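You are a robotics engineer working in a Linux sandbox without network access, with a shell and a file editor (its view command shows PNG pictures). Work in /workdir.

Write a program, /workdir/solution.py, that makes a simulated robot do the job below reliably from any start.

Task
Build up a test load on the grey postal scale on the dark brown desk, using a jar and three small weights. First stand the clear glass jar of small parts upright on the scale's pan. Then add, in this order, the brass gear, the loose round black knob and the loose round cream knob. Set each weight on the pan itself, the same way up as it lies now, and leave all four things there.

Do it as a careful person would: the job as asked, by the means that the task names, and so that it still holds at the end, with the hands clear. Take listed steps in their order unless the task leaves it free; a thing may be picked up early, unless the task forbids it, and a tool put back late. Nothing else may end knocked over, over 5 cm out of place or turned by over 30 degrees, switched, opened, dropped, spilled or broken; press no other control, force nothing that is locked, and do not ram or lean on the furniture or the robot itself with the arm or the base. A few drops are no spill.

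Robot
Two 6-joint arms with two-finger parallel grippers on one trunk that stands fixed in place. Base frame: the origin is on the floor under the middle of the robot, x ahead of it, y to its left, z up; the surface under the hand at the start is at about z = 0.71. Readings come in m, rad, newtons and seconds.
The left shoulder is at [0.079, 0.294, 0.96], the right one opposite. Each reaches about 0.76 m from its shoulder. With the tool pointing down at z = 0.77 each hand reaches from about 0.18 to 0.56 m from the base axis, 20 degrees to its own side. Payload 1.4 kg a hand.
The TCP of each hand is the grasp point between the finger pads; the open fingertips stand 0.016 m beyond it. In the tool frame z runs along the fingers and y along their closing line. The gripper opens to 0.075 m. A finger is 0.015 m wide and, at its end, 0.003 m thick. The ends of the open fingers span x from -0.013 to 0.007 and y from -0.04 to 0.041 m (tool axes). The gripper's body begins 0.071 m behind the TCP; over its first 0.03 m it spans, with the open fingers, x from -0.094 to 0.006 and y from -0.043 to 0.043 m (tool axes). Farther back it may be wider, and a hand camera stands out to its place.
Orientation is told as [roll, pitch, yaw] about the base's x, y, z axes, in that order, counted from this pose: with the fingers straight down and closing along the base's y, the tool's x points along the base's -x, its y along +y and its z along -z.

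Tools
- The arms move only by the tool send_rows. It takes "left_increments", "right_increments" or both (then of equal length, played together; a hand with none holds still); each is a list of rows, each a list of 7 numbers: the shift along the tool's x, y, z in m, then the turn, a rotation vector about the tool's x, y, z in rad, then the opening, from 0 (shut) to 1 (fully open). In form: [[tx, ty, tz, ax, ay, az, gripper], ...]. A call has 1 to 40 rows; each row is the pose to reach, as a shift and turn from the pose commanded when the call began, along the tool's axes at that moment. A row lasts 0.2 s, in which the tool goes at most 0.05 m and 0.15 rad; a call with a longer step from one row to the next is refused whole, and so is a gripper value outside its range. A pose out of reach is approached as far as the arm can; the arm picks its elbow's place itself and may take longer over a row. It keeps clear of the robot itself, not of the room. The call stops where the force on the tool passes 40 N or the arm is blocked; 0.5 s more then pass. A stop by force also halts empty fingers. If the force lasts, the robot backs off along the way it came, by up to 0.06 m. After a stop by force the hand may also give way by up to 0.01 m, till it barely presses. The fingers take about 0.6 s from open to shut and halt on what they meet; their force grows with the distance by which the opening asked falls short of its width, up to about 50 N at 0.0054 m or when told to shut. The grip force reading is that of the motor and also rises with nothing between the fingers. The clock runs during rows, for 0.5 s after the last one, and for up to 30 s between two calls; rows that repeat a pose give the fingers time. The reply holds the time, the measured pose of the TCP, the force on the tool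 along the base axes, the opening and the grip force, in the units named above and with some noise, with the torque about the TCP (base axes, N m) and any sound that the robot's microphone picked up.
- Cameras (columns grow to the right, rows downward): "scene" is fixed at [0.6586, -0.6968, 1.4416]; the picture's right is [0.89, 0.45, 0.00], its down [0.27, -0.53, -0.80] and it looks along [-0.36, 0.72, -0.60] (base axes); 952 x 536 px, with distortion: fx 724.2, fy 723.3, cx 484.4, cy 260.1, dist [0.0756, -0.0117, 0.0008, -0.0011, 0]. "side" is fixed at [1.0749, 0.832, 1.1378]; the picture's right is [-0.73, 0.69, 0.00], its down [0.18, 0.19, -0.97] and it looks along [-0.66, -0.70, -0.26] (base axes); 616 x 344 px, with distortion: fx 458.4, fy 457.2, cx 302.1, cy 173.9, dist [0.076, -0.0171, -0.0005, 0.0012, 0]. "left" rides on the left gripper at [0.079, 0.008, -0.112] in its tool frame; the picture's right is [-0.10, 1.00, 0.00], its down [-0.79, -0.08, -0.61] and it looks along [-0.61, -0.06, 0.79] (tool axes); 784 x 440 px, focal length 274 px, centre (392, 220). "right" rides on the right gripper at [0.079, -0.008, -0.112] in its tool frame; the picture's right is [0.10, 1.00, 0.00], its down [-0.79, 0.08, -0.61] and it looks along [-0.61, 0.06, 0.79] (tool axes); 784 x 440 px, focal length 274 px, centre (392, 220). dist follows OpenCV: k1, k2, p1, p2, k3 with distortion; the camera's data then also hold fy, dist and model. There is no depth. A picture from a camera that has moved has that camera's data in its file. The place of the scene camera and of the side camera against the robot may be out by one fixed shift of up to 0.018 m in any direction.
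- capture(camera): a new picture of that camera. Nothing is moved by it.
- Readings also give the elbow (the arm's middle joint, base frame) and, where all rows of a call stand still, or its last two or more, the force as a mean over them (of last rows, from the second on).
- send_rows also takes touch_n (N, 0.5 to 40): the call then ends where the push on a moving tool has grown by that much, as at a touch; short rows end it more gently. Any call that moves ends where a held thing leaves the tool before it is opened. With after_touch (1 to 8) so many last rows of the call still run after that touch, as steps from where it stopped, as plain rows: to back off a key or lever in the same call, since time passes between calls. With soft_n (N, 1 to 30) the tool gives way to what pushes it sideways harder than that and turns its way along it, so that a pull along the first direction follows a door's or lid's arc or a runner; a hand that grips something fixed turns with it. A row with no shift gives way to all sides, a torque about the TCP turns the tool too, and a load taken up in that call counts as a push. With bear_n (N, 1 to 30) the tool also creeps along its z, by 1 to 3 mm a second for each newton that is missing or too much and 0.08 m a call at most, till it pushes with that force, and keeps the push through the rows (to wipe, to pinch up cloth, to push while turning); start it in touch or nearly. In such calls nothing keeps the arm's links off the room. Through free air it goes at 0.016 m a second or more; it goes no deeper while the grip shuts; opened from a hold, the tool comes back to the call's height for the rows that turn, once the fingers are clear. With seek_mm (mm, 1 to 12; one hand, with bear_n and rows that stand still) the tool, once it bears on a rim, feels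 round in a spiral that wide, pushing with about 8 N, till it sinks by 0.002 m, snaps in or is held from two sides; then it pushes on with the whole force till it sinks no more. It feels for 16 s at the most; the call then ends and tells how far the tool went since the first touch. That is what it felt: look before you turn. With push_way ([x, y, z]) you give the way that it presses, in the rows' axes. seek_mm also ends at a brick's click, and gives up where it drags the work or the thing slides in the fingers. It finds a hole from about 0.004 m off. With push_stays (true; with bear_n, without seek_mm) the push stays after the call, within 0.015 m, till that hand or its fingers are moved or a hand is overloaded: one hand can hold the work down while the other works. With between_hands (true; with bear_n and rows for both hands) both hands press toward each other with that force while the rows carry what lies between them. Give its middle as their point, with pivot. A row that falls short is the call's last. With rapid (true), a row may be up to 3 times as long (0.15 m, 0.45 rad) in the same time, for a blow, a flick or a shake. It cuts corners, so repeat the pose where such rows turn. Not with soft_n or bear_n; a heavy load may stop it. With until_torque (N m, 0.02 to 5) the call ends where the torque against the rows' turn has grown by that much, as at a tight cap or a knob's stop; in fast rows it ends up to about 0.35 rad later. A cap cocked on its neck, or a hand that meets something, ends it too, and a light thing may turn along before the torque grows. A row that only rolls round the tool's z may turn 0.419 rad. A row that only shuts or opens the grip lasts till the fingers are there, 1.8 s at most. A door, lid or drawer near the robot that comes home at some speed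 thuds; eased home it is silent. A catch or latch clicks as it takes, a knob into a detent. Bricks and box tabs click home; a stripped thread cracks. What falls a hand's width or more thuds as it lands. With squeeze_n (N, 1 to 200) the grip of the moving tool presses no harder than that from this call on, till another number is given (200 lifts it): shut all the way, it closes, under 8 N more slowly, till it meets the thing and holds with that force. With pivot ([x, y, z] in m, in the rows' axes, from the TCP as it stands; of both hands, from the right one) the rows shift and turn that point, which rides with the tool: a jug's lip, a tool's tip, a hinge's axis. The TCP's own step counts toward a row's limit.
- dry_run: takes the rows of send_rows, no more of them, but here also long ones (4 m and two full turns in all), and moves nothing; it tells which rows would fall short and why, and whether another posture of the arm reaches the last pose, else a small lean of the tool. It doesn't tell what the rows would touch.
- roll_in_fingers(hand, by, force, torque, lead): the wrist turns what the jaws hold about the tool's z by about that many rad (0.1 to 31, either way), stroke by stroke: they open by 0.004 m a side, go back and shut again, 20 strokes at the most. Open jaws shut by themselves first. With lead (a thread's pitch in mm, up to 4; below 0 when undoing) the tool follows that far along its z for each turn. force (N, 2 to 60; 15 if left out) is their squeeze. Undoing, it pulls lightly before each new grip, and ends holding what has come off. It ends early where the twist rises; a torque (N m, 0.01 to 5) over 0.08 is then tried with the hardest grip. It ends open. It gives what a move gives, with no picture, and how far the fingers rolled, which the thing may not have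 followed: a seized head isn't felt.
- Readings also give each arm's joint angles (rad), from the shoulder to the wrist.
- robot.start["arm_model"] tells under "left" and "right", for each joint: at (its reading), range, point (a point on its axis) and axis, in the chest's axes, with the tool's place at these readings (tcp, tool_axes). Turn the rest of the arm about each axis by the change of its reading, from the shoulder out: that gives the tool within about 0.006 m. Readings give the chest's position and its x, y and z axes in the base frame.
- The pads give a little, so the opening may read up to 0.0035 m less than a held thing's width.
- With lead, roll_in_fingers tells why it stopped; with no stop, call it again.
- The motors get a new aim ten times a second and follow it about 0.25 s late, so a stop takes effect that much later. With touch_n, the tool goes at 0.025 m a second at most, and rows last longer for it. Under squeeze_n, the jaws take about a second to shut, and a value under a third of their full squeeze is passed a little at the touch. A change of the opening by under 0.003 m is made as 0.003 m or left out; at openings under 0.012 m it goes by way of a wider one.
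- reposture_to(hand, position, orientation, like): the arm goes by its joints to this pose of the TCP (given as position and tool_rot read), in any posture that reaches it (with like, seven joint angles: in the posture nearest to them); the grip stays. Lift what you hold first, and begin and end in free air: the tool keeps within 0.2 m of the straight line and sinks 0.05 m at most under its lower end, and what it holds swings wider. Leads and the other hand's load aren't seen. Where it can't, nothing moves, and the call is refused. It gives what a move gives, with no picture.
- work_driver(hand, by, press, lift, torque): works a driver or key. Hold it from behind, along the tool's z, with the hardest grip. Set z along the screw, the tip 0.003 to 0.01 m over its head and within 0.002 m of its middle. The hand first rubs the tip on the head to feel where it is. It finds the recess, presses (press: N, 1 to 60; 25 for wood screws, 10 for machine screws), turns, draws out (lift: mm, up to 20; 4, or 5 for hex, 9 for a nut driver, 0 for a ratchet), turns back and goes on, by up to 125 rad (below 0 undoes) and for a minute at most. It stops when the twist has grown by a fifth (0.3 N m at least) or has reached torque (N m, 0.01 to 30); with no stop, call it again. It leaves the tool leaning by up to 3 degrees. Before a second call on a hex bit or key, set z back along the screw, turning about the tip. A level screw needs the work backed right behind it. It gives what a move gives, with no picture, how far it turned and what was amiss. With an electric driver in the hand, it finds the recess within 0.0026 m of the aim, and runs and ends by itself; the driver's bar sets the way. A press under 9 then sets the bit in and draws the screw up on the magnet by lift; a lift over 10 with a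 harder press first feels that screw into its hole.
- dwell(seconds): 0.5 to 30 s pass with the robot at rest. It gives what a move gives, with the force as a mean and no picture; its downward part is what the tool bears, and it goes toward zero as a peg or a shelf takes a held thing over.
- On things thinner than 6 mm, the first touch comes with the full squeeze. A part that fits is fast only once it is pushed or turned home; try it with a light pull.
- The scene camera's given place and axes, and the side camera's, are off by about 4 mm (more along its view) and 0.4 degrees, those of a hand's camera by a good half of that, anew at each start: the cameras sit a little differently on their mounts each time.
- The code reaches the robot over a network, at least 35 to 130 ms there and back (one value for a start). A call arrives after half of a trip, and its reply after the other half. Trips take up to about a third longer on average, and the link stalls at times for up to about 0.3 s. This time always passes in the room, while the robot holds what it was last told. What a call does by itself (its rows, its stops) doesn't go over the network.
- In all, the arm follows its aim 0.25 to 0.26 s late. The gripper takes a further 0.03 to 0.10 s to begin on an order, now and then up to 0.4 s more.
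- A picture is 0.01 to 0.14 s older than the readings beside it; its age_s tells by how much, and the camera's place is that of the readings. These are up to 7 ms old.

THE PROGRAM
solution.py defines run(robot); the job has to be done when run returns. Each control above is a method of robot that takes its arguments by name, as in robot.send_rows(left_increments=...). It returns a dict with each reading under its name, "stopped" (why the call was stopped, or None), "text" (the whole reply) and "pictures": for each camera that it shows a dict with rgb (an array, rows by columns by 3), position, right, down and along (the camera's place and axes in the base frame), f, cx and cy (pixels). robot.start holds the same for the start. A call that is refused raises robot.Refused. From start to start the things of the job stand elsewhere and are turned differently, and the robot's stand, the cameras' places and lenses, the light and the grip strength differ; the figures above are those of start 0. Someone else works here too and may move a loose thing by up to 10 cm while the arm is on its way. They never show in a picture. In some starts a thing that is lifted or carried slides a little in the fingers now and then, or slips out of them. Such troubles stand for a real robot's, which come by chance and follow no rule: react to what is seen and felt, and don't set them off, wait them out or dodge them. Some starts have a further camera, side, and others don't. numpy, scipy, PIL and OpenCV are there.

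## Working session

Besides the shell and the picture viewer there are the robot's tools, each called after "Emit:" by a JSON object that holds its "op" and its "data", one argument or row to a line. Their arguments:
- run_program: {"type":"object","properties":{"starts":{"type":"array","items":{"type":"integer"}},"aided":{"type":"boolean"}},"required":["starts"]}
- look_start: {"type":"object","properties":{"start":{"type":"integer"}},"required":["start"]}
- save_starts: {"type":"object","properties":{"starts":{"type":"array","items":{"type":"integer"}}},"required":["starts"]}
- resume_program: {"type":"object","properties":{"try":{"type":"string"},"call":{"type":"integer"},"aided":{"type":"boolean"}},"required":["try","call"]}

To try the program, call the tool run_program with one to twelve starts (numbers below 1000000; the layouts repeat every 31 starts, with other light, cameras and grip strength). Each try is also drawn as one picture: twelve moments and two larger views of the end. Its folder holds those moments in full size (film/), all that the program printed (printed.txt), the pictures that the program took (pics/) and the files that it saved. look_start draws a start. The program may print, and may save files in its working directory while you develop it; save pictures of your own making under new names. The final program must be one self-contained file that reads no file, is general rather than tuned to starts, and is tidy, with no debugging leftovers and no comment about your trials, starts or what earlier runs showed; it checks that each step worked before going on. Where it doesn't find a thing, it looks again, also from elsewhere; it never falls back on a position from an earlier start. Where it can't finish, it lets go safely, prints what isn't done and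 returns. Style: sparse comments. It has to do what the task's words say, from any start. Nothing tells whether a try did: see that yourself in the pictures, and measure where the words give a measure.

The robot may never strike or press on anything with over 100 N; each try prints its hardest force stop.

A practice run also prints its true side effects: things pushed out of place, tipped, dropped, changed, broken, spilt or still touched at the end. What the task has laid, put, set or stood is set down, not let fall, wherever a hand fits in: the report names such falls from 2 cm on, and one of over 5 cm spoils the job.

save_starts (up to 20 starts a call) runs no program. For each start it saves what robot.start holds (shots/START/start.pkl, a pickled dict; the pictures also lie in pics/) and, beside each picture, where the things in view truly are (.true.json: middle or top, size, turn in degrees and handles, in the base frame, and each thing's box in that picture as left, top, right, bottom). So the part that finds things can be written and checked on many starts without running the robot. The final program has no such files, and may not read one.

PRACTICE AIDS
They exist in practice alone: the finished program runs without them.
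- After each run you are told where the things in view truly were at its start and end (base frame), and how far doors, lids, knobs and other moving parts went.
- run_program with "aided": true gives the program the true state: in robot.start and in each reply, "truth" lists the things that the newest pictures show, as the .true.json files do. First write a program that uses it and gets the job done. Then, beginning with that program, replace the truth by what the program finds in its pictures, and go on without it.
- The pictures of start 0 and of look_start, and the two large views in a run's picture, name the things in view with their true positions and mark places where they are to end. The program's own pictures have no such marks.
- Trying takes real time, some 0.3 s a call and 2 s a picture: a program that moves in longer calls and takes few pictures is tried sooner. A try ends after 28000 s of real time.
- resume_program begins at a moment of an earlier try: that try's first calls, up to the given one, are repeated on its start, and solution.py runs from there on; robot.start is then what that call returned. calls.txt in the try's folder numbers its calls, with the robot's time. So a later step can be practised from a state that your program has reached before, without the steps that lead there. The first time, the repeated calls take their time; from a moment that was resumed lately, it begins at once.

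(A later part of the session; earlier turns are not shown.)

```bash
cd /workdir; cat > summ.py <<'E'
import json,pickle,glob,sys
for s in map(int,sys.argv[1:]):
    d=pickle.load(open(f'shots/{s}/start.pkl','rb'))
    th={}
    for f in glob.glob(f'shots/{s}/pics/*.true.json'):
        cam=f.split('_')[-1].split('.')[0]
        for t in json.load(open(f))['things']:
            k=(t['name'],tuple(t.get('centre',t.get('top'))))
            th.setdefault(k,[t,[]])[1].append(cam[:2])
    print('==',s,list(d['pictures']),d['left_position'],d['right_position'],d['pictures']['scene']['position'],d['pictures']['scene']['rgb'].shape,d['pictures']['scene']['f'],d['pictures']['left']['rgb'].shape,d['pictures']['left']['f'])
    for k,(t,c) in sorted(th.items()):
        print('   ',k,t.get('size'),t.get('yaw'),t.get('tilt'),t.get('foot_top_z'),c)
E
python3 summ.py $(seq 0 19)
```

```text
== 0 ['scene', 'right', 'left', 'side'] [0.3334, 0.2087, 0.9671] [0.2865, -0.4267, 0.9629] [ 0.6586 -0.6968  1.4416] (536, 952, 3) 724.2 (440, 784, 3) 274.3
    ('bottle of cement', (0.76, 0.09, 0.912)) [0.03, 0.03, 0.075] -90.0 0 [0.875, 0.95] ['si', 'sc', 'ri', 'le']
    ('brass gear', (0.379, 0.118, 0.719)) [0.044, 0.044, 0.018] 26.0 0 [0.71, 0.728] ['si', 'sc', 'ri', 'le']
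    ('desk left writing slide', (0.534, 0.05, 0.661)) None None None None ['si', 'sc', 'ri', 'le']
    ('parts jar', (0.522, -0.062, 0.76)) [0.056, 0.056, 0.1] 162.0 0 [0.71, 0.81] ['si', 'sc', 'ri', 'le']
    ('postal scale', (0.53, 0.1, 0.73)) [0.18, 0.205, 0.041] 0.0 0 [0.71, 0.751] ['si', 'sc', 'ri', 'le']
    ('postal scale pan', (0.53, 0.122, 0.751)) [0.17, 0.15] 0.0 None None ['si', 'sc', 'ri', 'le']
    ('spare knob', (0.329, -0.087, 0.721)) [0.034, 0.034, 0.022] -105.0 0 [0.71, 0.732] ['si', 'sc', 'ri', 'le']
    ('spare knob', (0.346, 0.195, 0.721)) [0.034, 0.034, 0.022] 71.0 0 [0.71, 0.732] ['si', 'sc', 'ri', 'le']
    ('wire spool', (0.55, -0.223, 0.735)) [0.052, 0.052, 0.05] 0.0 0 [0.71, 0.76] ['si', 'sc', 'ri', 'le']
== 1 ['scene', 'right', 'left', 'side'] [0.2619, 0.0746, 0.9981] [0.3451, -0.1899, 0.9588] [0.8834 0.2506 1.2533] (536, 952, 3) 659.6 (440, 784, 3) 274.3
    ('bottle of varnish', (0.76, -0.19, 0.917)) [0.032, 0.032, 0.085] -90.0 0 [0.875, 0.96] ['si', 'sc', 'ri', 'le']
    ('brass gear', (0.434, 0.133, 0.719)) [0.044, 0.044, 0.018] 89.0 0 [0.71, 0.728] ['si', 'sc', 'ri', 'le']
    ('oil pen', (0.765, -0.14, 0.942)) [0.022, 0.022, 0.135] -90.0 0 [0.875, 1.01] ['si', 'sc', 'ri', 'le']
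    ('parts jar', (0.34, -0.269, 0.76)) [0.056, 0.056, 0.1] 93.0 0 [0.71, 0.81] ['si', 'sc', 'ri', 'le']
    ('postal scale', (0.462, -0.037, 0.73)) [0.18, 0.205, 0.041] 0.0 0 [0.71, 0.751] ['si', 'sc', 'ri', 'le']
    ('postal scale pan', (0.462, -0.015, 0.751)) [0.17, 0.15] 0.0 None None ['si', 'sc', 'ri', 'le']
    ('spare knob', (0.304, -0.025, 0.721)) [0.034, 0.034, 0.022] -8.0 0 [0.71, 0.732] ['si', 'sc', 'ri', 'le']
    ('spare knob', (0.328, -0.133, 0.721)) [0.034, 0.034, 0.022] 119.0 0 [0.71, 0.732] ['si', 'sc', 'ri', 'le']
    ('tin of flux', (0.76, -0.075, 0.9)) [0.034, 0.034, 0.05] -90.0 0 [0.875, 0.925] ['si', 'sc', 'ri', 'le']
    ('wire spool', (0.482, -0.36, 0.735)) [0.052, 0.052, 0.05] 0.0 0 [0.71, 0.76] ['si', 'sc', 'ri', 'le']
== 2 ['scene', 'right', 'left', 'side'] [0.2706, -0.0375, 0.9391] [0.3318, -0.4385, 0.9614] [ 0.7571 -0.6781  1.5132] (536, 952, 3) 706.2 (440, 784, 3) 274.3
    ('brass gear', (0.399, -0.011, 0.719)) [0.044, 0.044, 0.018] -14.0 0 [0.71, 0.728] ['si', 'sc', 'ri', 'le']
    ('desk left top drawer', (0.504, -0.05, 0.557)) None None None None ['si', 'sc', 'ri', 'le']
    ('desk left writing slide', (0.534, -0.05, 0.661)) None None None None ['si', 'sc', 'ri', 'le']
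    ('felt pen', (0.77, -0.41, 0.966)) [0.01, 0.01, 0.175] 180.0 7 [0.879, 1.054] ['si', 'sc', 'ri', 'le']
    ('parts jar', (0.394, -0.556, 0.76)) [0.056, 0.056, 0.1] 41.0 0 [0.71, 0.81] ['si', 'sc', 'ri', 'le']
    ('postal scale', (0.53, -0.255, 0.73)) [0.18, 0.205, 0.041] 0.0 0 [0.71, 0.751] ['si', 'sc', 'ri', 'le']
    ('postal scale pan', (0.53, -0.233, 0.751)) [0.17, 0.15] 0.0 None None ['si', 'sc', 'ri', 'le']
    ('spare knob', (0.375, -0.121, 0.721)) [0.034, 0.034, 0.022] 23.0 0 [0.71, 0.732] ['si', 'sc', 'ri', 'le']
    ('spare knob', (0.376, -0.459, 0.721)) [0.034, 0.034, 0.022] -137.0 0 [0.71, 0.732] ['si', 'sc', 'ri', 'le']
    ('wire spool', (0.55, -0.578, 0.735)) [0.052, 0.052, 0.05] 0.0 0 [0.71, 0.76] ['si', 'sc', 'ri', 'le']
== 3 ['scene', 'right', 'left', 'side'] [0.3674, 0.1413, 0.937] [0.2602, -0.4692, 1.0084] [ 0.6804 -0.7628  1.3022] (536, 952, 3) 724.2 (440, 784, 3) 274.3
    ('bottle of cement', (0.71, -0.01, 0.912)) [0.03, 0.03, 0.075] -90.0 0 [0.875, 0.95] ['si', 'sc', 'ri', 'le']
    ('bottle of ink', (0.715, -0.055, 0.935)) [0.024, 0.024, 0.12] -90.0 0 [0.875, 0.995] ['si', 'sc', 'ri', 'le']
    ('brass gear', (0.43, 0.131, 0.719)) [0.044, 0.044, 0.018] -72.0 0 [0.71, 0.728] ['si', 'sc', 'ri', 'le']
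    ('desk left top drawer', (0.454, -0.05, 0.557)) None None None None ['si', 'sc', 'ri', 'le']
    ('parts jar', (0.465, -0.212, 0.76)) [0.056, 0.056, 0.1] -178.0 0 [0.71, 0.81] ['si', 'sc', 'ri', 'le']
    ('postal scale', (0.48, -0.04, 0.73)) [0.18, 0.205, 0.041] 0.0 0 [0.71, 0.751] ['si', 'sc', 'ri', 'le']
    ('postal scale pan', (0.48, -0.018, 0.751)) [0.17, 0.15] 0.0 None None ['si', 'sc', 'ri', 'le']
    ('spare knob', (0.295, 0.076, 0.721)) [0.034, 0.034, 0.022] -99.0 0 [0.71, 0.732] ['si', 'sc', 'ri', 'le']
    ('spare knob', (0.335, -0.003, 0.721)) [0.034, 0.034, 0.022] 126.0 0 [0.71, 0.732] ['si', 'sc', 'ri', 'le']
    ('tin of flux', (0.71, -0.125, 0.9)) [0.034, 0.034, 0.05] -90.0 0 [0.875, 0.925] ['si', 'sc', 'ri', 'le']
    ('wire spool', (0.5, -0.363, 0.735)) [0.052, 0.052, 0.05] 0.0 0 [0.71, 0.76] ['si', 'sc', 'ri', 'le']
== 4 ['scene', 'right', 'left', 'side'] [0.3594, 0.1645, 0.938] [0.3164, -0.5399, 0.9397] [ 0.7388 -0.7472  1.3767] (536, 952, 3) 724.2 (440, 784, 3) 274.3
    ('bottle of cement', (0.76, -0.01, 0.912)) [0.03, 0.03, 0.075] -90.0 0 [0.875, 0.95] ['si', 'sc', 'ri', 'le']
    ('brass gear', (0.305, 0.119, 0.719)) [0.044, 0.044, 0.018] 173.0 0 [0.71, 0.728] ['si', 'sc', 'ri', 'le']
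    ('desk left writing slide', (0.534, -0.05, 0.661)) None None None None ['si', 'sc', 'ri', 'le']
    ('parts jar', (0.547, -0.184, 0.76)) [0.056, 0.056, 0.1] 130.0 0 [0.71, 0.81] ['si', 'sc', 'ri', 'le']
    ('postal scale', (0.53, -0.013, 0.73)) [0.18, 0.205, 0.041] 0.0 0 [0.71, 0.751] ['si', 'sc', 'ri', 'le']
    ('postal scale pan', (0.53, 0.009, 0.751)) [0.17, 0.15] 0.0 None None ['si', 'sc', 'ri', 'le']
    ('spare knob', (0.343, -0.178, 0.721)) [0.034, 0.034, 0.022] -177.0 0 [0.71, 0.732] ['si', 'sc', 'ri', 'le']
    ('spare knob', (0.375, 0.062, 0.721)) [0.034, 0.034, 0.022] -116.0 0 [0.71, 0.732] ['si', 'sc', 'ri', 'le']
    ('wire spool', (0.55, -0.336, 0.735)) [0.052, 0.052, 0.05] 0.0 0 [0.71, 0.76] ['si', 'sc', 'ri', 'le']
== 5 ['scene', 'right', 'left', 'side'] [0.2715, 0.0272, 0.9388] [0.1997, -0.522, 0.9672] [ 0.7919 -0.5262  1.4924] (536, 952, 3) 684.4 (440, 784, 3) 274.3
    ('brass gear', (0.298, 0.117, 0.719)) [0.044, 0.044, 0.018] 94.0 0 [0.71, 0.728] ['si', 'sc', 'ri', 'le']
    ('desk left top drawer', (0.504, 0.0, 0.557)) None None None None ['si', 'sc', 'ri', 'le']
    ('desk left writing slide', (0.534, 0.0, 0.661)) None None None None ['si', 'sc', 'ri', 'le']
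    ('parts jar', (0.555, -0.381, 0.76)) [0.056, 0.056, 0.1] -122.0 0 [0.71, 0.81] ['si', 'sc', 'ri', 'le']
    ('postal scale', (0.53, -0.144, 0.73)) [0.18, 0.205, 0.041] 0.0 0 [0.71, 0.751] ['si', 'sc', 'ri', 'le']
    ('postal scale pan', (0.53, -0.122, 0.751)) [0.17, 0.15] 0.0 None None ['si', 'sc', 'ri', 'le']
    ('seat cloth', (0.074, -0.639, 0.554)) None None None None ['si', 'sc', 'ri', 'le']
    ('spare knob', (0.333, -0.281, 0.721)) [0.034, 0.034, 0.022] -48.0 0 [0.71, 0.732] ['si', 'sc', 'ri', 'le']
    ('spare knob', (0.379, -0.174, 0.721)) [0.034, 0.034, 0.022] 100.0 0 [0.71, 0.732] ['si', 'sc', 'ri', 'le']
    ('wire spool', (0.55, -0.467, 0.735)) [0.052, 0.052, 0.05] 0.0 0 [0.71, 0.76] ['si', 'sc', 'ri', 'le']
== 6 ['scene', 'right', 'left', 'side'] [0.3169, 0.0999, 0.9586] [0.3436, -0.194, 0.9375] [0.9194 0.2585 1.2952] (536, 952, 3) 627.5 (440, 784, 3) 274.3
    ('bottle of ink', (0.765, -0.055, 0.935)) [0.024, 0.024, 0.12] -90.0 0 [0.875, 0.995] ['si', 'sc', 'ri', 'le']
    ('bottle of varnish', (0.76, -0.24, 0.917)) [0.032, 0.032, 0.085] -90.0 0 [0.875, 0.96] ['si', 'sc', 'ri', 'le']
    ('brass gear', (0.528, 0.11, 0.719)) [0.044, 0.044, 0.018] 82.0 0 [0.71, 0.728] ['si', 'sc', 'ri', 'le']
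    ('desk left top drawer', (0.504, -0.05, 0.557)) None None None None ['si', 'sc', 'ri', 'le']
    ('oil pen', (0.765, -0.19, 0.942)) [0.022, 0.022, 0.135] -90.0 0 [0.875, 1.01] ['si', 'sc', 'ri', 'le']
    ('parts jar', (0.395, -0.287, 0.76)) [0.056, 0.056, 0.1] -63.0 0 [0.71, 0.81] ['si', 'sc', 'ri', 'le']
    ('postal scale', (0.53, -0.053, 0.73)) [0.18, 0.205, 0.041] 0.0 0 [0.71, 0.751] ['si', 'sc', 'ri', 'le']
    ('postal scale pan', (0.53, -0.031, 0.751)) [0.17, 0.15] 0.0 None None ['si', 'sc', 'ri', 'le']
    ('spare knob', (0.298, -0.194, 0.721)) [0.034, 0.034, 0.022] -99.0 0 [0.71, 0.732] ['si', 'sc', 'ri', 'le']
    ('spare knob', (0.376, -0.01, 0.721)) [0.034, 0.034, 0.022] 117.0 0 [0.71, 0.732] ['si', 'sc', 'ri', 'le']
    ('tin of flux', (0.76, -0.125, 0.9)) [0.034, 0.034, 0.05] -90.0 0 [0.875, 0.925] ['si', 'sc', 'ri', 'le']
    ('wire spool', (0.55, -0.376, 0.735)) [0.052, 0.052, 0.05] 0.0 0 [0.71, 0.76] ['si', 'sc', 'ri', 'le']
== 7 ['scene', 'right', 'left', 'side'] [0.2728, -0.0134, 0.9388] [0.1805, -0.5269, 0.9606] [ 0.5954 -0.7407  1.4454] (536, 952, 3) 724.2 (440, 784, 3) 274.3
    ('bottle of cement', (0.71, -0.01, 0.912)) [0.03, 0.03, 0.075] -90.0 0 [0.875, 0.95] ['si', 'sc', 'ri', 'le']
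    ('bottle of ink', (0.715, -0.055, 0.935)) [0.024, 0.024, 0.12] -90.0 0 [0.875, 0.995] ['si', 'sc', 'ri', 'le']
    ('brass gear', (0.305, -0.077, 0.719)) [0.044, 0.044, 0.018] -60.0 0 [0.71, 0.728] ['si', 'sc', 'ri', 'le']
    ('desk left top drawer', (0.454, -0.05, 0.557)) None None None None ['si', 'sc', 'ri', 'le']
    ('desk left writing slide', (0.484, -0.05, 0.661)) None None None None ['si', 'sc', 'ri', 'le']
    ('parts jar', (0.519, -0.353, 0.76)) [0.056, 0.056, 0.1] -133.0 0 [0.71, 0.81] ['si', 'sc', 'ri', 'le']
    ('postal scale', (0.48, -0.182, 0.73)) [0.18, 0.205, 0.041] 0.0 0 [0.71, 0.751] ['si', 'sc', 'ri', 'le']
    ('postal scale pan', (0.48, -0.16, 0.751)) [0.17, 0.15] 0.0 None None ['si', 'sc', 'ri', 'le']
    ('spare knob', (0.32, -0.138, 0.721)) [0.034, 0.034, 0.022] -3.0 0 [0.71, 0.732] ['si', 'sc', 'ri', 'le']
    ('spare knob', (0.333, -0.196, 0.721)) [0.034, 0.034, 0.022] 40.0 0 [0.71, 0.732] ['si', 'sc', 'ri', 'le']
    ('wire spool', (0.5, -0.505, 0.735)) [0.052, 0.052, 0.05] 0.0 0 [0.71, 0.76] ['si', 'sc', 'ri', 'le']
== 8 ['scene', 'right', 'left', 'side'] [0.3276, 0.0707, 0.9374] [0.236, -0.4901, 1.0013] [ 0.5335 -0.7668  1.4202] (536, 952, 3) 724.2 (440, 784, 3) 274.3
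    ('bottle of cement', (0.76, -0.01, 0.912)) [0.03, 0.03, 0.075] -90.0 0 [0.875, 0.95] ['si', 'sc', 'ri', 'le']
    ('brass gear', (0.367, 0.096, 0.719)) [0.044, 0.044, 0.018] -116.0 0 [0.71, 0.728] ['si', 'sc', 'ri', 'le']
    ('desk left top drawer', (0.504, -0.05, 0.557)) None None None None ['si', 'sc', 'ri', 'le']
    ('desk left writing slide', (0.534, -0.05, 0.661)) None None None None ['si', 'sc', 'ri', 'le']
    ('parts jar', (0.421, -0.32, 0.76)) [0.056, 0.056, 0.1] -29.0 0 [0.71, 0.81] ['si', 'sc', 'ri', 'le']
    ('postal scale', (0.582, -0.087, 0.73)) [0.18, 0.205, 0.041] 0.0 0 [0.71, 0.751] ['si', 'sc', 'ri', 'le']
    ('postal scale pan', (0.582, -0.065, 0.751)) [0.17, 0.15] 0.0 None None ['si', 'sc', 'ri', 'le']
    ('spare knob', (0.382, 0.029, 0.721)) [0.034, 0.034, 0.022] 73.0 0 [0.71, 0.732] ['si', 'sc', 'ri', 'le']
    ('spare knob', (0.44, -0.108, 0.721)) [0.034, 0.034, 0.022] -118.0 0 [0.71, 0.732] ['si', 'sc', 'ri', 'le']
== 9 ['scene', 'right', 'left', 'side'] [0.326, 0.0677, 0.9387] [0.3543, -0.2311, 0.9375] [ 0.7092 -1.0558  1.4612] (536, 952, 3) 724.2 (440, 784, 3) 274.3
    ('bottle of cement', (0.76, 0.04, 0.912)) [0.03, 0.03, 0.075] -90.0 0 [0.875, 0.95] ['si', 'sc', 'ri', 'le']
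    ('bottle of ink', (0.765, -0.005, 0.935)) [0.024, 0.024, 0.12] -90.0 0 [0.875, 0.995] ['si', 'sc', 'ri', 'le']
    ('bottle of varnish', (0.76, -0.19, 0.917)) [0.032, 0.032, 0.085] -90.0 0 [0.875, 0.96] ['si', 'sc', 'ri', 'le']
    ('brass gear', (0.368, 0.011, 0.719)) [0.044, 0.044, 0.018] -40.0 0 [0.71, 0.728] ['si', 'sc', 'ri', 'le']
    ('desk left top drawer', (0.504, 0.0, 0.557)) None None None None ['si', 'sc', 'ri', 'le']
    ('felt pen', (0.77, -0.36, 0.966)) [0.01, 0.01, 0.175] 180.0 7 [0.879, 1.054] ['si', 'sc', 'ri', 'le']
    ('oil pen', (0.765, -0.14, 0.942)) [0.022, 0.022, 0.135] -90.0 0 [0.875, 1.01] ['si', 'sc', 'ri', 'le']
    ('parts jar', (0.348, -0.343, 0.76)) [0.056, 0.056, 0.1] 128.0 0 [0.71, 0.81] ['si', 'sc', 'ri', 'le']
    ('postal scale', (0.53, -0.102, 0.73)) [0.18, 0.205, 0.041] 0.0 0 [0.71, 0.751] ['si', 'sc', 'ri', 'le']
    ('postal scale pan', (0.53, -0.08, 0.751)) [0.17, 0.15] 0.0 None None ['si', 'sc', 'ri', 'le']
    ('spare knob', (0.318, -0.062, 0.721)) [0.034, 0.034, 0.022] -122.0 0 [0.71, 0.732] ['si', 'sc', 'ri', 'le']
    ('spare knob', (0.396, -0.073, 0.721)) [0.034, 0.034, 0.022] 165.0 0 [0.71, 0.732] ['si', 'sc', 'ri', 'le']
    ('tin of flux', (0.76, -0.075, 0.9)) [0.034, 0.034, 0.05] -90.0 0 [0.875, 0.925] ['si', 'sc', 'ri', 'le']
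    ('wire spool', (0.55, -0.425, 0.735)) [0.052, 0.052, 0.05] 0.0 0 [0.71, 0.76] ['si', 'sc', 'ri', 'le']
== 10 ['scene', 'right', 'left', 'side'] [0.2641, 0.0678, 0.9908] [0.3284, -0.2187, 1.0057] [0.6194 0.7921 1.5431] (536, 952, 3) 724.2 (440, 784, 3) 274.3
    ('bottle of varnish', (0.71, -0.19, 0.917)) [0.032, 0.032, 0.085] -90.0 0 [0.875, 0.96] ['si', 'sc', 'ri', 'le']
    ('brass gear', (0.43, 0.147, 0.719)) [0.044, 0.044, 0.018] -170.0 0 [0.71, 0.728] ['si', 'sc', 'ri', 'le']
    ('felt pen', (0.72, -0.36, 0.966)) [0.01, 0.01, 0.175] 180.0 7 [0.879, 1.054] ['si', 'sc', 'ri', 'le']
    ('felt pen', (0.745, -0.384, 0.966)) [0.01, 0.01, 0.175] -90.0 7 [0.879, 1.054] ['si', 'sc', 'ri', 'le']
    ('felt pen', (0.745, -0.336, 0.966)) [0.01, 0.01, 0.175] 90.0 7 [0.879, 1.054] ['si', 'sc', 'ri', 'le']
    ('oil pen', (0.715, -0.14, 0.942)) [0.022, 0.022, 0.135] -90.0 0 [0.875, 1.01] ['si', 'sc', 'ri', 'le']
    ('parts jar', (0.504, -0.213, 0.76)) [0.056, 0.056, 0.1] 120.0 0 [0.71, 0.81] ['si', 'sc', 'ri', 'le']
    ('pen cup', (0.745, -0.36, 0.925)) [0.066, 0.064, 0.1] 0.0 0 [0.875, 0.975] ['si', 'sc', 'ri', 'le']
    ('postal scale', (0.442, -0.037, 0.73)) [0.18, 0.205, 0.041] 0.0 0 [0.71, 0.751] ['si', 'sc', 'ri', 'le']
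    ('postal scale pan', (0.442, -0.015, 0.751)) [0.17, 0.15] 0.0 None None ['si', 'sc', 'ri', 'le']
    ('spare knob', (0.251, -0.222, 0.721)) [0.034, 0.034, 0.022] -34.0 0 [0.71, 0.732] ['si', 'sc', 'ri', 'le']
    ('spare knob', (0.293, -0.058, 0.721)) [0.034, 0.034, 0.022] 51.0 0 [0.71, 0.732] ['si', 'sc', 'ri', 'le']
    ('tin of flux', (0.71, -0.075, 0.9)) [0.034, 0.034, 0.05] -90.0 0 [0.875, 0.925] ['si', 'sc', 'ri', 'le']
    ('wire spool', (0.462, -0.36, 0.735)) [0.052, 0.052, 0.05] 0.0 0 [0.71, 0.76] ['si', 'sc', 'ri', 'le']
== 11 ['scene', 'right', 'left', 'side'] [0.2664, 0.0628, 0.9693] [0.3404, -0.1984, 0.9376] [0.8051 0.3165 1.3636] (536, 952, 3) 629.8 (440, 784, 3) 274.3
    ('bottle of cement', (0.71, 0.04, 0.912)) [0.03, 0.03, 0.075] -90.0 0 [0.875, 0.95] ['si', 'sc', 'ri', 'le']
    ('bottle of ink', (0.715, -0.005, 0.935)) [0.024, 0.024, 0.12] -90.0 0 [0.875, 0.995] ['si', 'sc', 'ri', 'le']
    ('bottle of varnish', (0.71, -0.19, 0.917)) [0.032, 0.032, 0.085] -90.0 0 [0.875, 0.96] ['si', 'sc', 'ri', 'le']
    ('brass gear', (0.351, 0.161, 0.719)) [0.044, 0.044, 0.018] -113.0 0 [0.71, 0.728] ['si', 'sc', 'ri', 'le']
    ('desk left top drawer', (0.454, 0.0, 0.557)) None None None None ['si', 'sc', 'ri', 'le']
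    ('oil pen', (0.715, -0.14, 0.942)) [0.022, 0.022, 0.135] -90.0 0 [0.875, 1.01] ['si', 'sc', 'ri', 'le']
    ('parts jar', (0.386, -0.224, 0.76)) [0.056, 0.056, 0.1] -99.0 0 [0.71, 0.81] ['si', 'sc', 'ri', 'le']
    ('pen cup', (0.745, -0.36, 0.925)) [0.066, 0.064, 0.1] 0.0 0 [0.875, 0.975] ['si', 'sc', 'ri', 'le']
    ('postal scale', (0.508, -0.037, 0.73)) [0.18, 0.205, 0.041] 0.0 0 [0.71, 0.751] ['si', 'sc', 'ri', 'le']
    ('postal scale pan', (0.508, -0.015, 0.751)) [0.17, 0.15] 0.0 None None ['si', 'sc', 'ri', 'le']
    ('spare knob', (0.299, -0.252, 0.721)) [0.034, 0.034, 0.022] -139.0 0 [0.71, 0.732] ['si', 'sc', 'ri', 'le']
    ('spare knob', (0.334, -0.019, 0.721)) [0.034, 0.034, 0.022] 71.0 0 [0.71, 0.732] ['si', 'sc', 'ri', 'le']
    ('tin of flux', (0.71, -0.075, 0.9)) [0.034, 0.034, 0.05] -90.0 0 [0.875, 0.925] ['si', 'sc', 'ri', 'le']
    ('wire spool', (0.528, -0.36, 0.735)) [0.052, 0.052, 0.05] 0.0 0 [0.71, 0.76] ['si', 'sc', 'ri', 'le']
== 12 ['scene', 'right', 'left', 'side'] [0.3496, 0.1888, 0.9401] [0.3504, -0.1798, 0.9597] [0.832  0.4205 1.3211] (536, 952, 3) 595.6 (440, 784, 3) 274.3
    ('bottle of cement', (0.76, 0.09, 0.912)) [0.03, 0.03, 0.075] -90.0 0 [0.875, 0.95] ['si', 'sc', 'ri', 'le']
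    ('bottle of ink', (0.765, 0.045, 0.935)) [0.024, 0.024, 0.12] -90.0 0 [0.875, 0.995] ['si', 'sc', 'ri', 'le']
    ('bottle of varnish', (0.76, -0.14, 0.917)) [0.032, 0.032, 0.085] -90.0 0 [0.875, 0.96] ['si', 'sc', 'ri', 'le']
    ('brass gear', (0.372, 0.199, 0.719)) [0.044, 0.044, 0.018] 177.0 0 [0.71, 0.728] ['si', 'sc', 'ri', 'le']
    ('desk left top drawer', (0.504, 0.05, 0.557)) None None None None ['si', 'sc', 'ri', 'le']
    ('desk left writing slide', (0.534, 0.05, 0.661)) None None None None ['si', 'sc', 'ri', 'le']
    ('oil pen', (0.765, -0.09, 0.942)) [0.022, 0.022, 0.135] -90.0 0 [0.875, 1.01] ['si', 'sc', 'ri', 'le']
    ('parts jar', (0.419, -0.262, 0.76)) [0.056, 0.056, 0.1] -31.0 0 [0.71, 0.81] ['si', 'sc', 'ri', 'le']
    ('postal scale', (0.53, 0.061, 0.73)) [0.18, 0.205, 0.041] 0.0 0 [0.71, 0.751] ['si', 'sc', 'ri', 'le']
    ('postal scale pan', (0.53, 0.083, 0.751)) [0.17, 0.15] 0.0 None None ['si', 'sc', 'ri', 'le']
    ('spare knob', (0.394, 0.057, 0.721)) [0.034, 0.034, 0.022] 178.0 0 [0.71, 0.732] ['si', 'sc', 'ri', 'le']
    ('spare knob', (0.427, -0.154, 0.721)) [0.034, 0.034, 0.022] 166.0 0 [0.71, 0.732] ['si', 'sc', 'ri', 'le']
    ('tin of flux', (0.76, -0.025, 0.9)) [0.034, 0.034, 0.05] -90.0 0 [0.875, 0.925] ['si', 'sc', 'ri', 'le']
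    ('wire spool', (0.55, -0.262, 0.735)) [0.052, 0.052, 0.05] 0.0 0 [0.71, 0.76] ['si', 'sc', 'ri', 'le']
== 13 ['scene', 'right', 'left', 'side'] [0.2717, 0.0119, 0.9829] [0.2874, -0.3626, 0.9832] [0.6717 0.361  1.2576] (536, 952, 3) 706.6 (440, 784, 3) 274.3
    ('brass gear', (0.324, -0.058, 0.719)) [0.044, 0.044, 0.018] 171.0 0 [0.71, 0.728] ['si', 'sc', 'ri', 'le']
    ('desk left writing slide', (0.534, 0.0, 0.661)) None None None None ['si', 'sc', 'ri', 'le']
    ('parts jar', (0.454, -0.422, 0.76)) [0.056, 0.056, 0.1] 45.0 0 [0.71, 0.81] ['si', 'sc', 'ri', 'le']
    ('postal scale', (0.53, -0.189, 0.73)) [0.18, 0.205, 0.041] 0.0 0 [0.71, 0.751] ['si', 'sc', 'ri', 'le']
    ('postal scale pan', (0.53, -0.167, 0.751)) [0.17, 0.15] 0.0 None None ['si', 'sc', 'ri', 'le']
    ('spare knob', (0.321, -0.289, 0.721)) [0.034, 0.034, 0.022] 96.0 0 [0.71, 0.732] ['si', 'sc', 'ri', 'le']
    ('spare knob', (0.391, -0.111, 0.721)) [0.034, 0.034, 0.022] -172.0 0 [0.71, 0.732] ['si', 'sc', 'ri', 'le']
    ('wire spool', (0.55, -0.512, 0.735)) [0.052, 0.052, 0.05] 0.0 0 [0.71, 0.76] ['si', 'sc', 'ri', 'le']
== 14 ['scene', 'right', 'left', 'side'] [0.3138, 0.1089, 0.9373] [0.3516, -0.1779, 0.9372] [ 0.9828 -0.1124  1.827 ] (536, 952, 3) 724.2 (440, 784, 3) 274.3
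    ('bottle of ink', (0.765, -0.005, 0.935)) [0.024, 0.024, 0.12] -90.0 0 [0.875, 0.995] ['si', 'sc', 'ri', 'le']
    ('bottle of varnish', (0.76, -0.19, 0.917)) [0.032, 0.032, 0.085] -90.0 0 [0.875, 0.96] ['si', 'sc', 'ri', 'le']
    ('brass gear', (0.495, 0.188, 0.719)) [0.044, 0.044, 0.018] -76.0 0 [0.71, 0.728] ['si', 'sc', 'ri', 'le']
    ('desk left top drawer', (0.504, 0.0, 0.557)) None None None None ['si', 'sc', 'ri', 'le']
    ('desk left writing slide', (0.534, 0.0, 0.661)) None None None None ['si', 'sc', 'ri', 'le']
    ('parts jar', (0.43, -0.249, 0.76)) [0.056, 0.056, 0.1] 165.0 0 [0.71, 0.81] ['si', 'sc', 'ri', 'le']
    ('postal scale', (0.53, 0.002, 0.73)) [0.18, 0.205, 0.041] 0.0 0 [0.71, 0.751] ['si', 'sc', 'ri', 'le']
    ('postal scale pan', (0.53, 0.024, 0.751)) [0.17, 0.15] 0.0 None None ['si', 'sc', 'ri', 'le']
    ('spare knob', (0.307, -0.084, 0.721)) [0.034, 0.034, 0.022] -102.0 0 [0.71, 0.732] ['si', 'sc', 'ri', 'le']
    ('spare knob', (0.323, 0.064, 0.721)) [0.034, 0.034, 0.022] -81.0 0 [0.71, 0.732] ['si', 'sc', 'ri', 'le']
    ('wire spool', (0.55, -0.321, 0.735)) [0.052, 0.052, 0.05] 0.0 0 [0.71, 0.76] ['si', 'sc', 'ri', 'le']
== 15 ['scene', 'right', 'left', 'side'] [0.2735, 0.0124, 0.9386] [0.223, -0.6126, 0.9379] [ 0.6078 -0.8311  1.4668] (536, 952, 3) 701.2 (440, 784, 3) 274.3
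    ('brass gear', (0.471, 0.015, 0.719)) [0.044, 0.044, 0.018] -101.0 0 [0.71, 0.728] ['si', 'sc', 'ri', 'le']
    ('desk left top drawer', (0.504, 0.0, 0.557)) None None None None ['si', 'sc', 'ri', 'le']
    ('desk left writing slide', (0.534, 0.0, 0.661)) None None None None ['si', 'sc', 'ri', 'le']
    ('office chair seat', (-0.185, -0.6, 0.744)) None None None None ['si', 'sc', 'ri', 'le']
    ('parts jar', (0.479, -0.49, 0.76)) [0.056, 0.056, 0.1] 98.0 0 [0.71, 0.81] ['si', 'sc', 'ri', 'le']
    ('postal scale', (0.53, -0.204, 0.73)) [0.18, 0.205, 0.041] 0.0 0 [0.71, 0.751] ['si', 'sc', 'ri', 'le']
    ('postal scale pan', (0.53, -0.182, 0.751)) [0.17, 0.15] 0.0 None None ['si', 'sc', 'ri', 'le']
    ('seat cloth', (0.074, -0.639, 0.554)) None None None None ['si', 'sc', 'ri', 'le']
    ('spare knob', (0.377, -0.119, 0.721)) [0.034, 0.034, 0.022] -115.0 0 [0.71, 0.732] ['si', 'sc', 'ri', 'le']
    ('spare knob', (0.394, -0.208, 0.721)) [0.034, 0.034, 0.022] 114.0 0 [0.71, 0.732] ['si', 'sc', 'ri', 'le']
    ('wire spool', (0.55, -0.527, 0.735)) [0.052, 0.052, 0.05] 0.0 0 [0.71, 0.76] ['si', 'sc', 'ri', 'le']
== 16 ['scene', 'right', 'left', 'side'] [0.2931, 0.1594, 1.0058] [0.3325, -0.5151, 0.9384] [ 0.7413 -0.5712  1.4916] (536, 952, 3) 724.2 (440, 784, 3) 274.3
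    ('brass gear', (0.306, 0.144, 0.719)) [0.044, 0.044, 0.018] -75.0 0 [0.71, 0.728] ['si', 'sc', 'ri', 'le']
    ('parts jar', (0.425, -0.209, 0.76)) [0.056, 0.056, 0.1] -92.0 0 [0.71, 0.81] ['si', 'sc', 'ri', 'le']
    ('postal scale', (0.466, 0.013, 0.73)) [0.18, 0.205, 0.041] 0.0 0 [0.71, 0.751] ['si', 'sc', 'ri', 'le']
    ('postal scale pan', (0.466, 0.035, 0.751)) [0.17, 0.15] 0.0 None None ['si', 'sc', 'ri', 'le']
    ('spare knob', (0.322, 0.075, 0.721)) [0.034, 0.034, 0.022] -107.0 0 [0.71, 0.732] ['si', 'sc', 'ri', 'le']
    ('spare knob', (0.327, -0.028, 0.721)) [0.034, 0.034, 0.022] -76.0 0 [0.71, 0.732] ['si', 'sc', 'ri', 'le']
    ('wire spool', (0.486, -0.31, 0.735)) [0.052, 0.052, 0.05] 0.0 0 [0.71, 0.76] ['si', 'sc', 'ri', 'le']
== 17 ['scene', 'right', 'left', 'side'] [0.3111, 0.1136, 0.9375] [0.3485, -0.1845, 0.9374] [ 0.9256 -0.4753  1.7963] (536, 952, 3) 724.2 (440, 784, 3) 274.3
    ('bottle of cement', (0.76, -0.01, 0.912)) [0.03, 0.03, 0.075] -90.0 0 [0.875, 0.95] ['si', 'sc', 'ri', 'le']
    ('bottle of ink', (0.765, -0.055, 0.935)) [0.024, 0.024, 0.12] -90.0 0 [0.875, 0.995] ['si', 'sc', 'ri', 'le']
    ('bottle of varnish', (0.76, -0.24, 0.917)) [0.032, 0.032, 0.085] -90.0 0 [0.875, 0.96] ['si', 'sc', 'ri', 'le']
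    ('brass gear', (0.39, 0.09, 0.719)) [0.044, 0.044, 0.018] -144.0 0 [0.71, 0.728] ['si', 'sc', 'ri', 'le']
    ('desk left top drawer', (0.504, -0.05, 0.557)) None None None None ['si', 'sc', 'ri', 'le']
    ('desk left writing slide', (0.534, -0.05, 0.661)) None None None None ['si', 'sc', 'ri', 'le']
    ('oil pen', (0.765, -0.19, 0.942)) [0.022, 0.022, 0.135] -90.0 0 [0.875, 1.01] ['si', 'sc', 'ri', 'le']
    ('parts jar', (0.444, -0.266, 0.76)) [0.056, 0.056, 0.1] -111.0 0 [0.71, 0.81] ['si', 'sc', 'ri', 'le']
    ('postal scale', (0.53, -0.008, 0.73)) [0.18, 0.205, 0.041] 0.0 0 [0.71, 0.751] ['si', 'sc', 'ri', 'le']
    ('postal scale pan', (0.53, 0.014, 0.751)) [0.17, 0.15] 0.0 None None ['si', 'sc', 'ri', 'le']
    ('spare knob', (0.326, -0.073, 0.721)) [0.034, 0.034, 0.022] -137.0 0 [0.71, 0.732] ['si', 'sc', 'ri', 'le']
    ('spare knob', (0.393, -0.019, 0.721)) [0.034, 0.034, 0.022] 110.0 0 [0.71, 0.732] ['si', 'sc', 'ri', 'le']
    ('tin of flux', (0.76, -0.125, 0.9)) [0.034, 0.034, 0.05] -90.0 0 [0.875, 0.925] ['si', 'sc', 'ri', 'le']
    ('wire spool', (0.55, -0.331, 0.735)) [0.052, 0.052, 0.05] 0.0 0 [0.71, 0.76] ['si', 'sc', 'ri', 'le']
== 18 ['scene', 'right', 'left', 'side'] [0.2705, 0.0286, 0.9677] [0.3299, -0.2775, 1.0196] [-0.0274 -1.0143  1.591 ] (536, 952, 3) 724.2 (440, 784, 3) 274.3
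    ('bottle of varnish', (0.76, -0.24, 0.917)) [0.032, 0.032, 0.085] -90.0 0 [0.875, 0.96] ['si', 'sc', 'ri', 'le']
    ('brass gear', (0.469, 0.011, 0.719)) [0.044, 0.044, 0.018] -87.0 0 [0.71, 0.728] ['si', 'sc', 'ri', 'le']
    ('desk left writing slide', (0.534, -0.05, 0.661)) None None None None ['si', 'sc', 'ri', 'le']
    ('parts jar', (0.454, -0.443, 0.76)) [0.056, 0.056, 0.1] -19.0 0 [0.71, 0.81] ['si', 'sc', 'ri', 'le']
    ('postal scale', (0.53, -0.148, 0.73)) [0.18, 0.205, 0.041] 0.0 0 [0.71, 0.751] ['si', 'sc', 'ri', 'le']
    ('postal scale pan', (0.53, -0.126, 0.751)) [0.17, 0.15] 0.0 None None ['si', 'sc', 'ri', 'le']
    ('spare knob', (0.3, -0.177, 0.721)) [0.034, 0.034, 0.022] -69.0 0 [0.71, 0.732] ['si', 'sc', 'ri', 'le']
    ('spare knob', (0.384, 0.031, 0.721)) [0.034, 0.034, 0.022] -117.0 0 [0.71, 0.732] ['si', 'sc', 'ri', 'le']
    ('wire spool', (0.55, -0.471, 0.735)) [0.052, 0.052, 0.05] 0.0 0 [0.71, 0.76] ['si', 'sc', 'ri', 'le']
== 19 ['scene', 'right', 'left', 'side'] [0.3893, 0.1766, 0.9381] [0.3068, -0.133, 1.0073] [ 0.0808 -0.6621  1.3291] (536, 952, 3) 724.2 (440, 784, 3) 274.3
    ('bottle of cement', (0.71, 0.04, 0.912)) [0.03, 0.03, 0.075] -90.0 0 [0.875, 0.95] ['si', 'sc', 'ri', 'le']
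    ('bottle of ink', (0.715, -0.005, 0.935)) [0.024, 0.024, 0.12] -90.0 0 [0.875, 0.995] ['si', 'sc', 'ri', 'le']
    ('bottle of varnish', (0.71, -0.19, 0.917)) [0.032, 0.032, 0.085] -90.0 0 [0.875, 0.96] ['si', 'sc', 'ri', 'le']
    ('brass gear', (0.293, 0.16, 0.719)) [0.044, 0.044, 0.018] 115.0 0 [0.71, 0.728] ['si', 'sc', 'ri', 'le']
    ('desk left top drawer', (0.454, 0.0, 0.557)) None None None None ['si', 'sc', 'ri', 'le']
    ('desk left writing slide', (0.484, 0.0, 0.661)) None None None None ['si', 'sc', 'ri', 'le']
    ('oil pen', (0.715, -0.14, 0.942)) [0.022, 0.022, 0.135] -90.0 0 [0.875, 1.01] ['si', 'sc', 'ri', 'le']
    ('parts jar', (0.426, -0.236, 0.76)) [0.056, 0.056, 0.1] -6.0 0 [0.71, 0.81] ['si', 'sc', 'ri', 'le']
    ('postal scale', (0.48, 0.033, 0.73)) [0.18, 0.205, 0.041] 0.0 0 [0.71, 0.751] ['si', 'sc', 'ri', 'le']
    ('postal scale pan', (0.48, 0.055, 0.751)) [0.17, 0.15] 0.0 None None ['si', 'sc', 'ri', 'le']
    ('spare knob', (0.263, -0.081, 0.721)) [0.034, 0.034, 0.022] 119.0 0 [0.71, 0.732] ['si', 'sc', 'ri', 'le']
    ('spare knob', (0.301, -0.018, 0.721)) [0.034, 0.034, 0.022] 8.0 0 [0.71, 0.732] ['si', 'sc', 'ri', 'le']
    ('tin of flux', (0.71, -0.075, 0.9)) [0.034, 0.034, 0.05] -90.0 0 [0.875, 0.925] ['si', 'sc', 'ri', 'le']
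    ('wire spool', (0.5, -0.29, 0.735)) [0.052, 0.052, 0.05] 0.0 0 [0.71, 0.76] ['si', 'sc', 'ri', 'le']
```

```bash
cd /workdir; mkdir -p v; cat > mont.py <<'E'
import pickle,sys,cv2,numpy as np
cam=sys.argv[1]; ims=[]
for s in map(int,sys.argv[3:]):
    d=pickle.load(open(f'shots/{s}/start.pkl','rb'))
    im=cv2.resize(d['pictures'][cam]['rgb'][:,:,::-1],(640,360),interpolation=cv2.INTER_AREA)
    cv2.putText(im,str(s),(5,25),0,0.9,(0,255,255),2); ims.append(im)
while len(ims)%3: ims.append(ims[0]*0)
cv2.imwrite(sys.argv[2],np.vstack([np.hstack(ims[i:i+3]) for i in range(0,len(ims),3)]))
E
python3 mont.py scene v/a.jpg $(seq 0 11); python3 mont.py left v/b.jpg $(seq 0 11)
```

```text
(no output)
```

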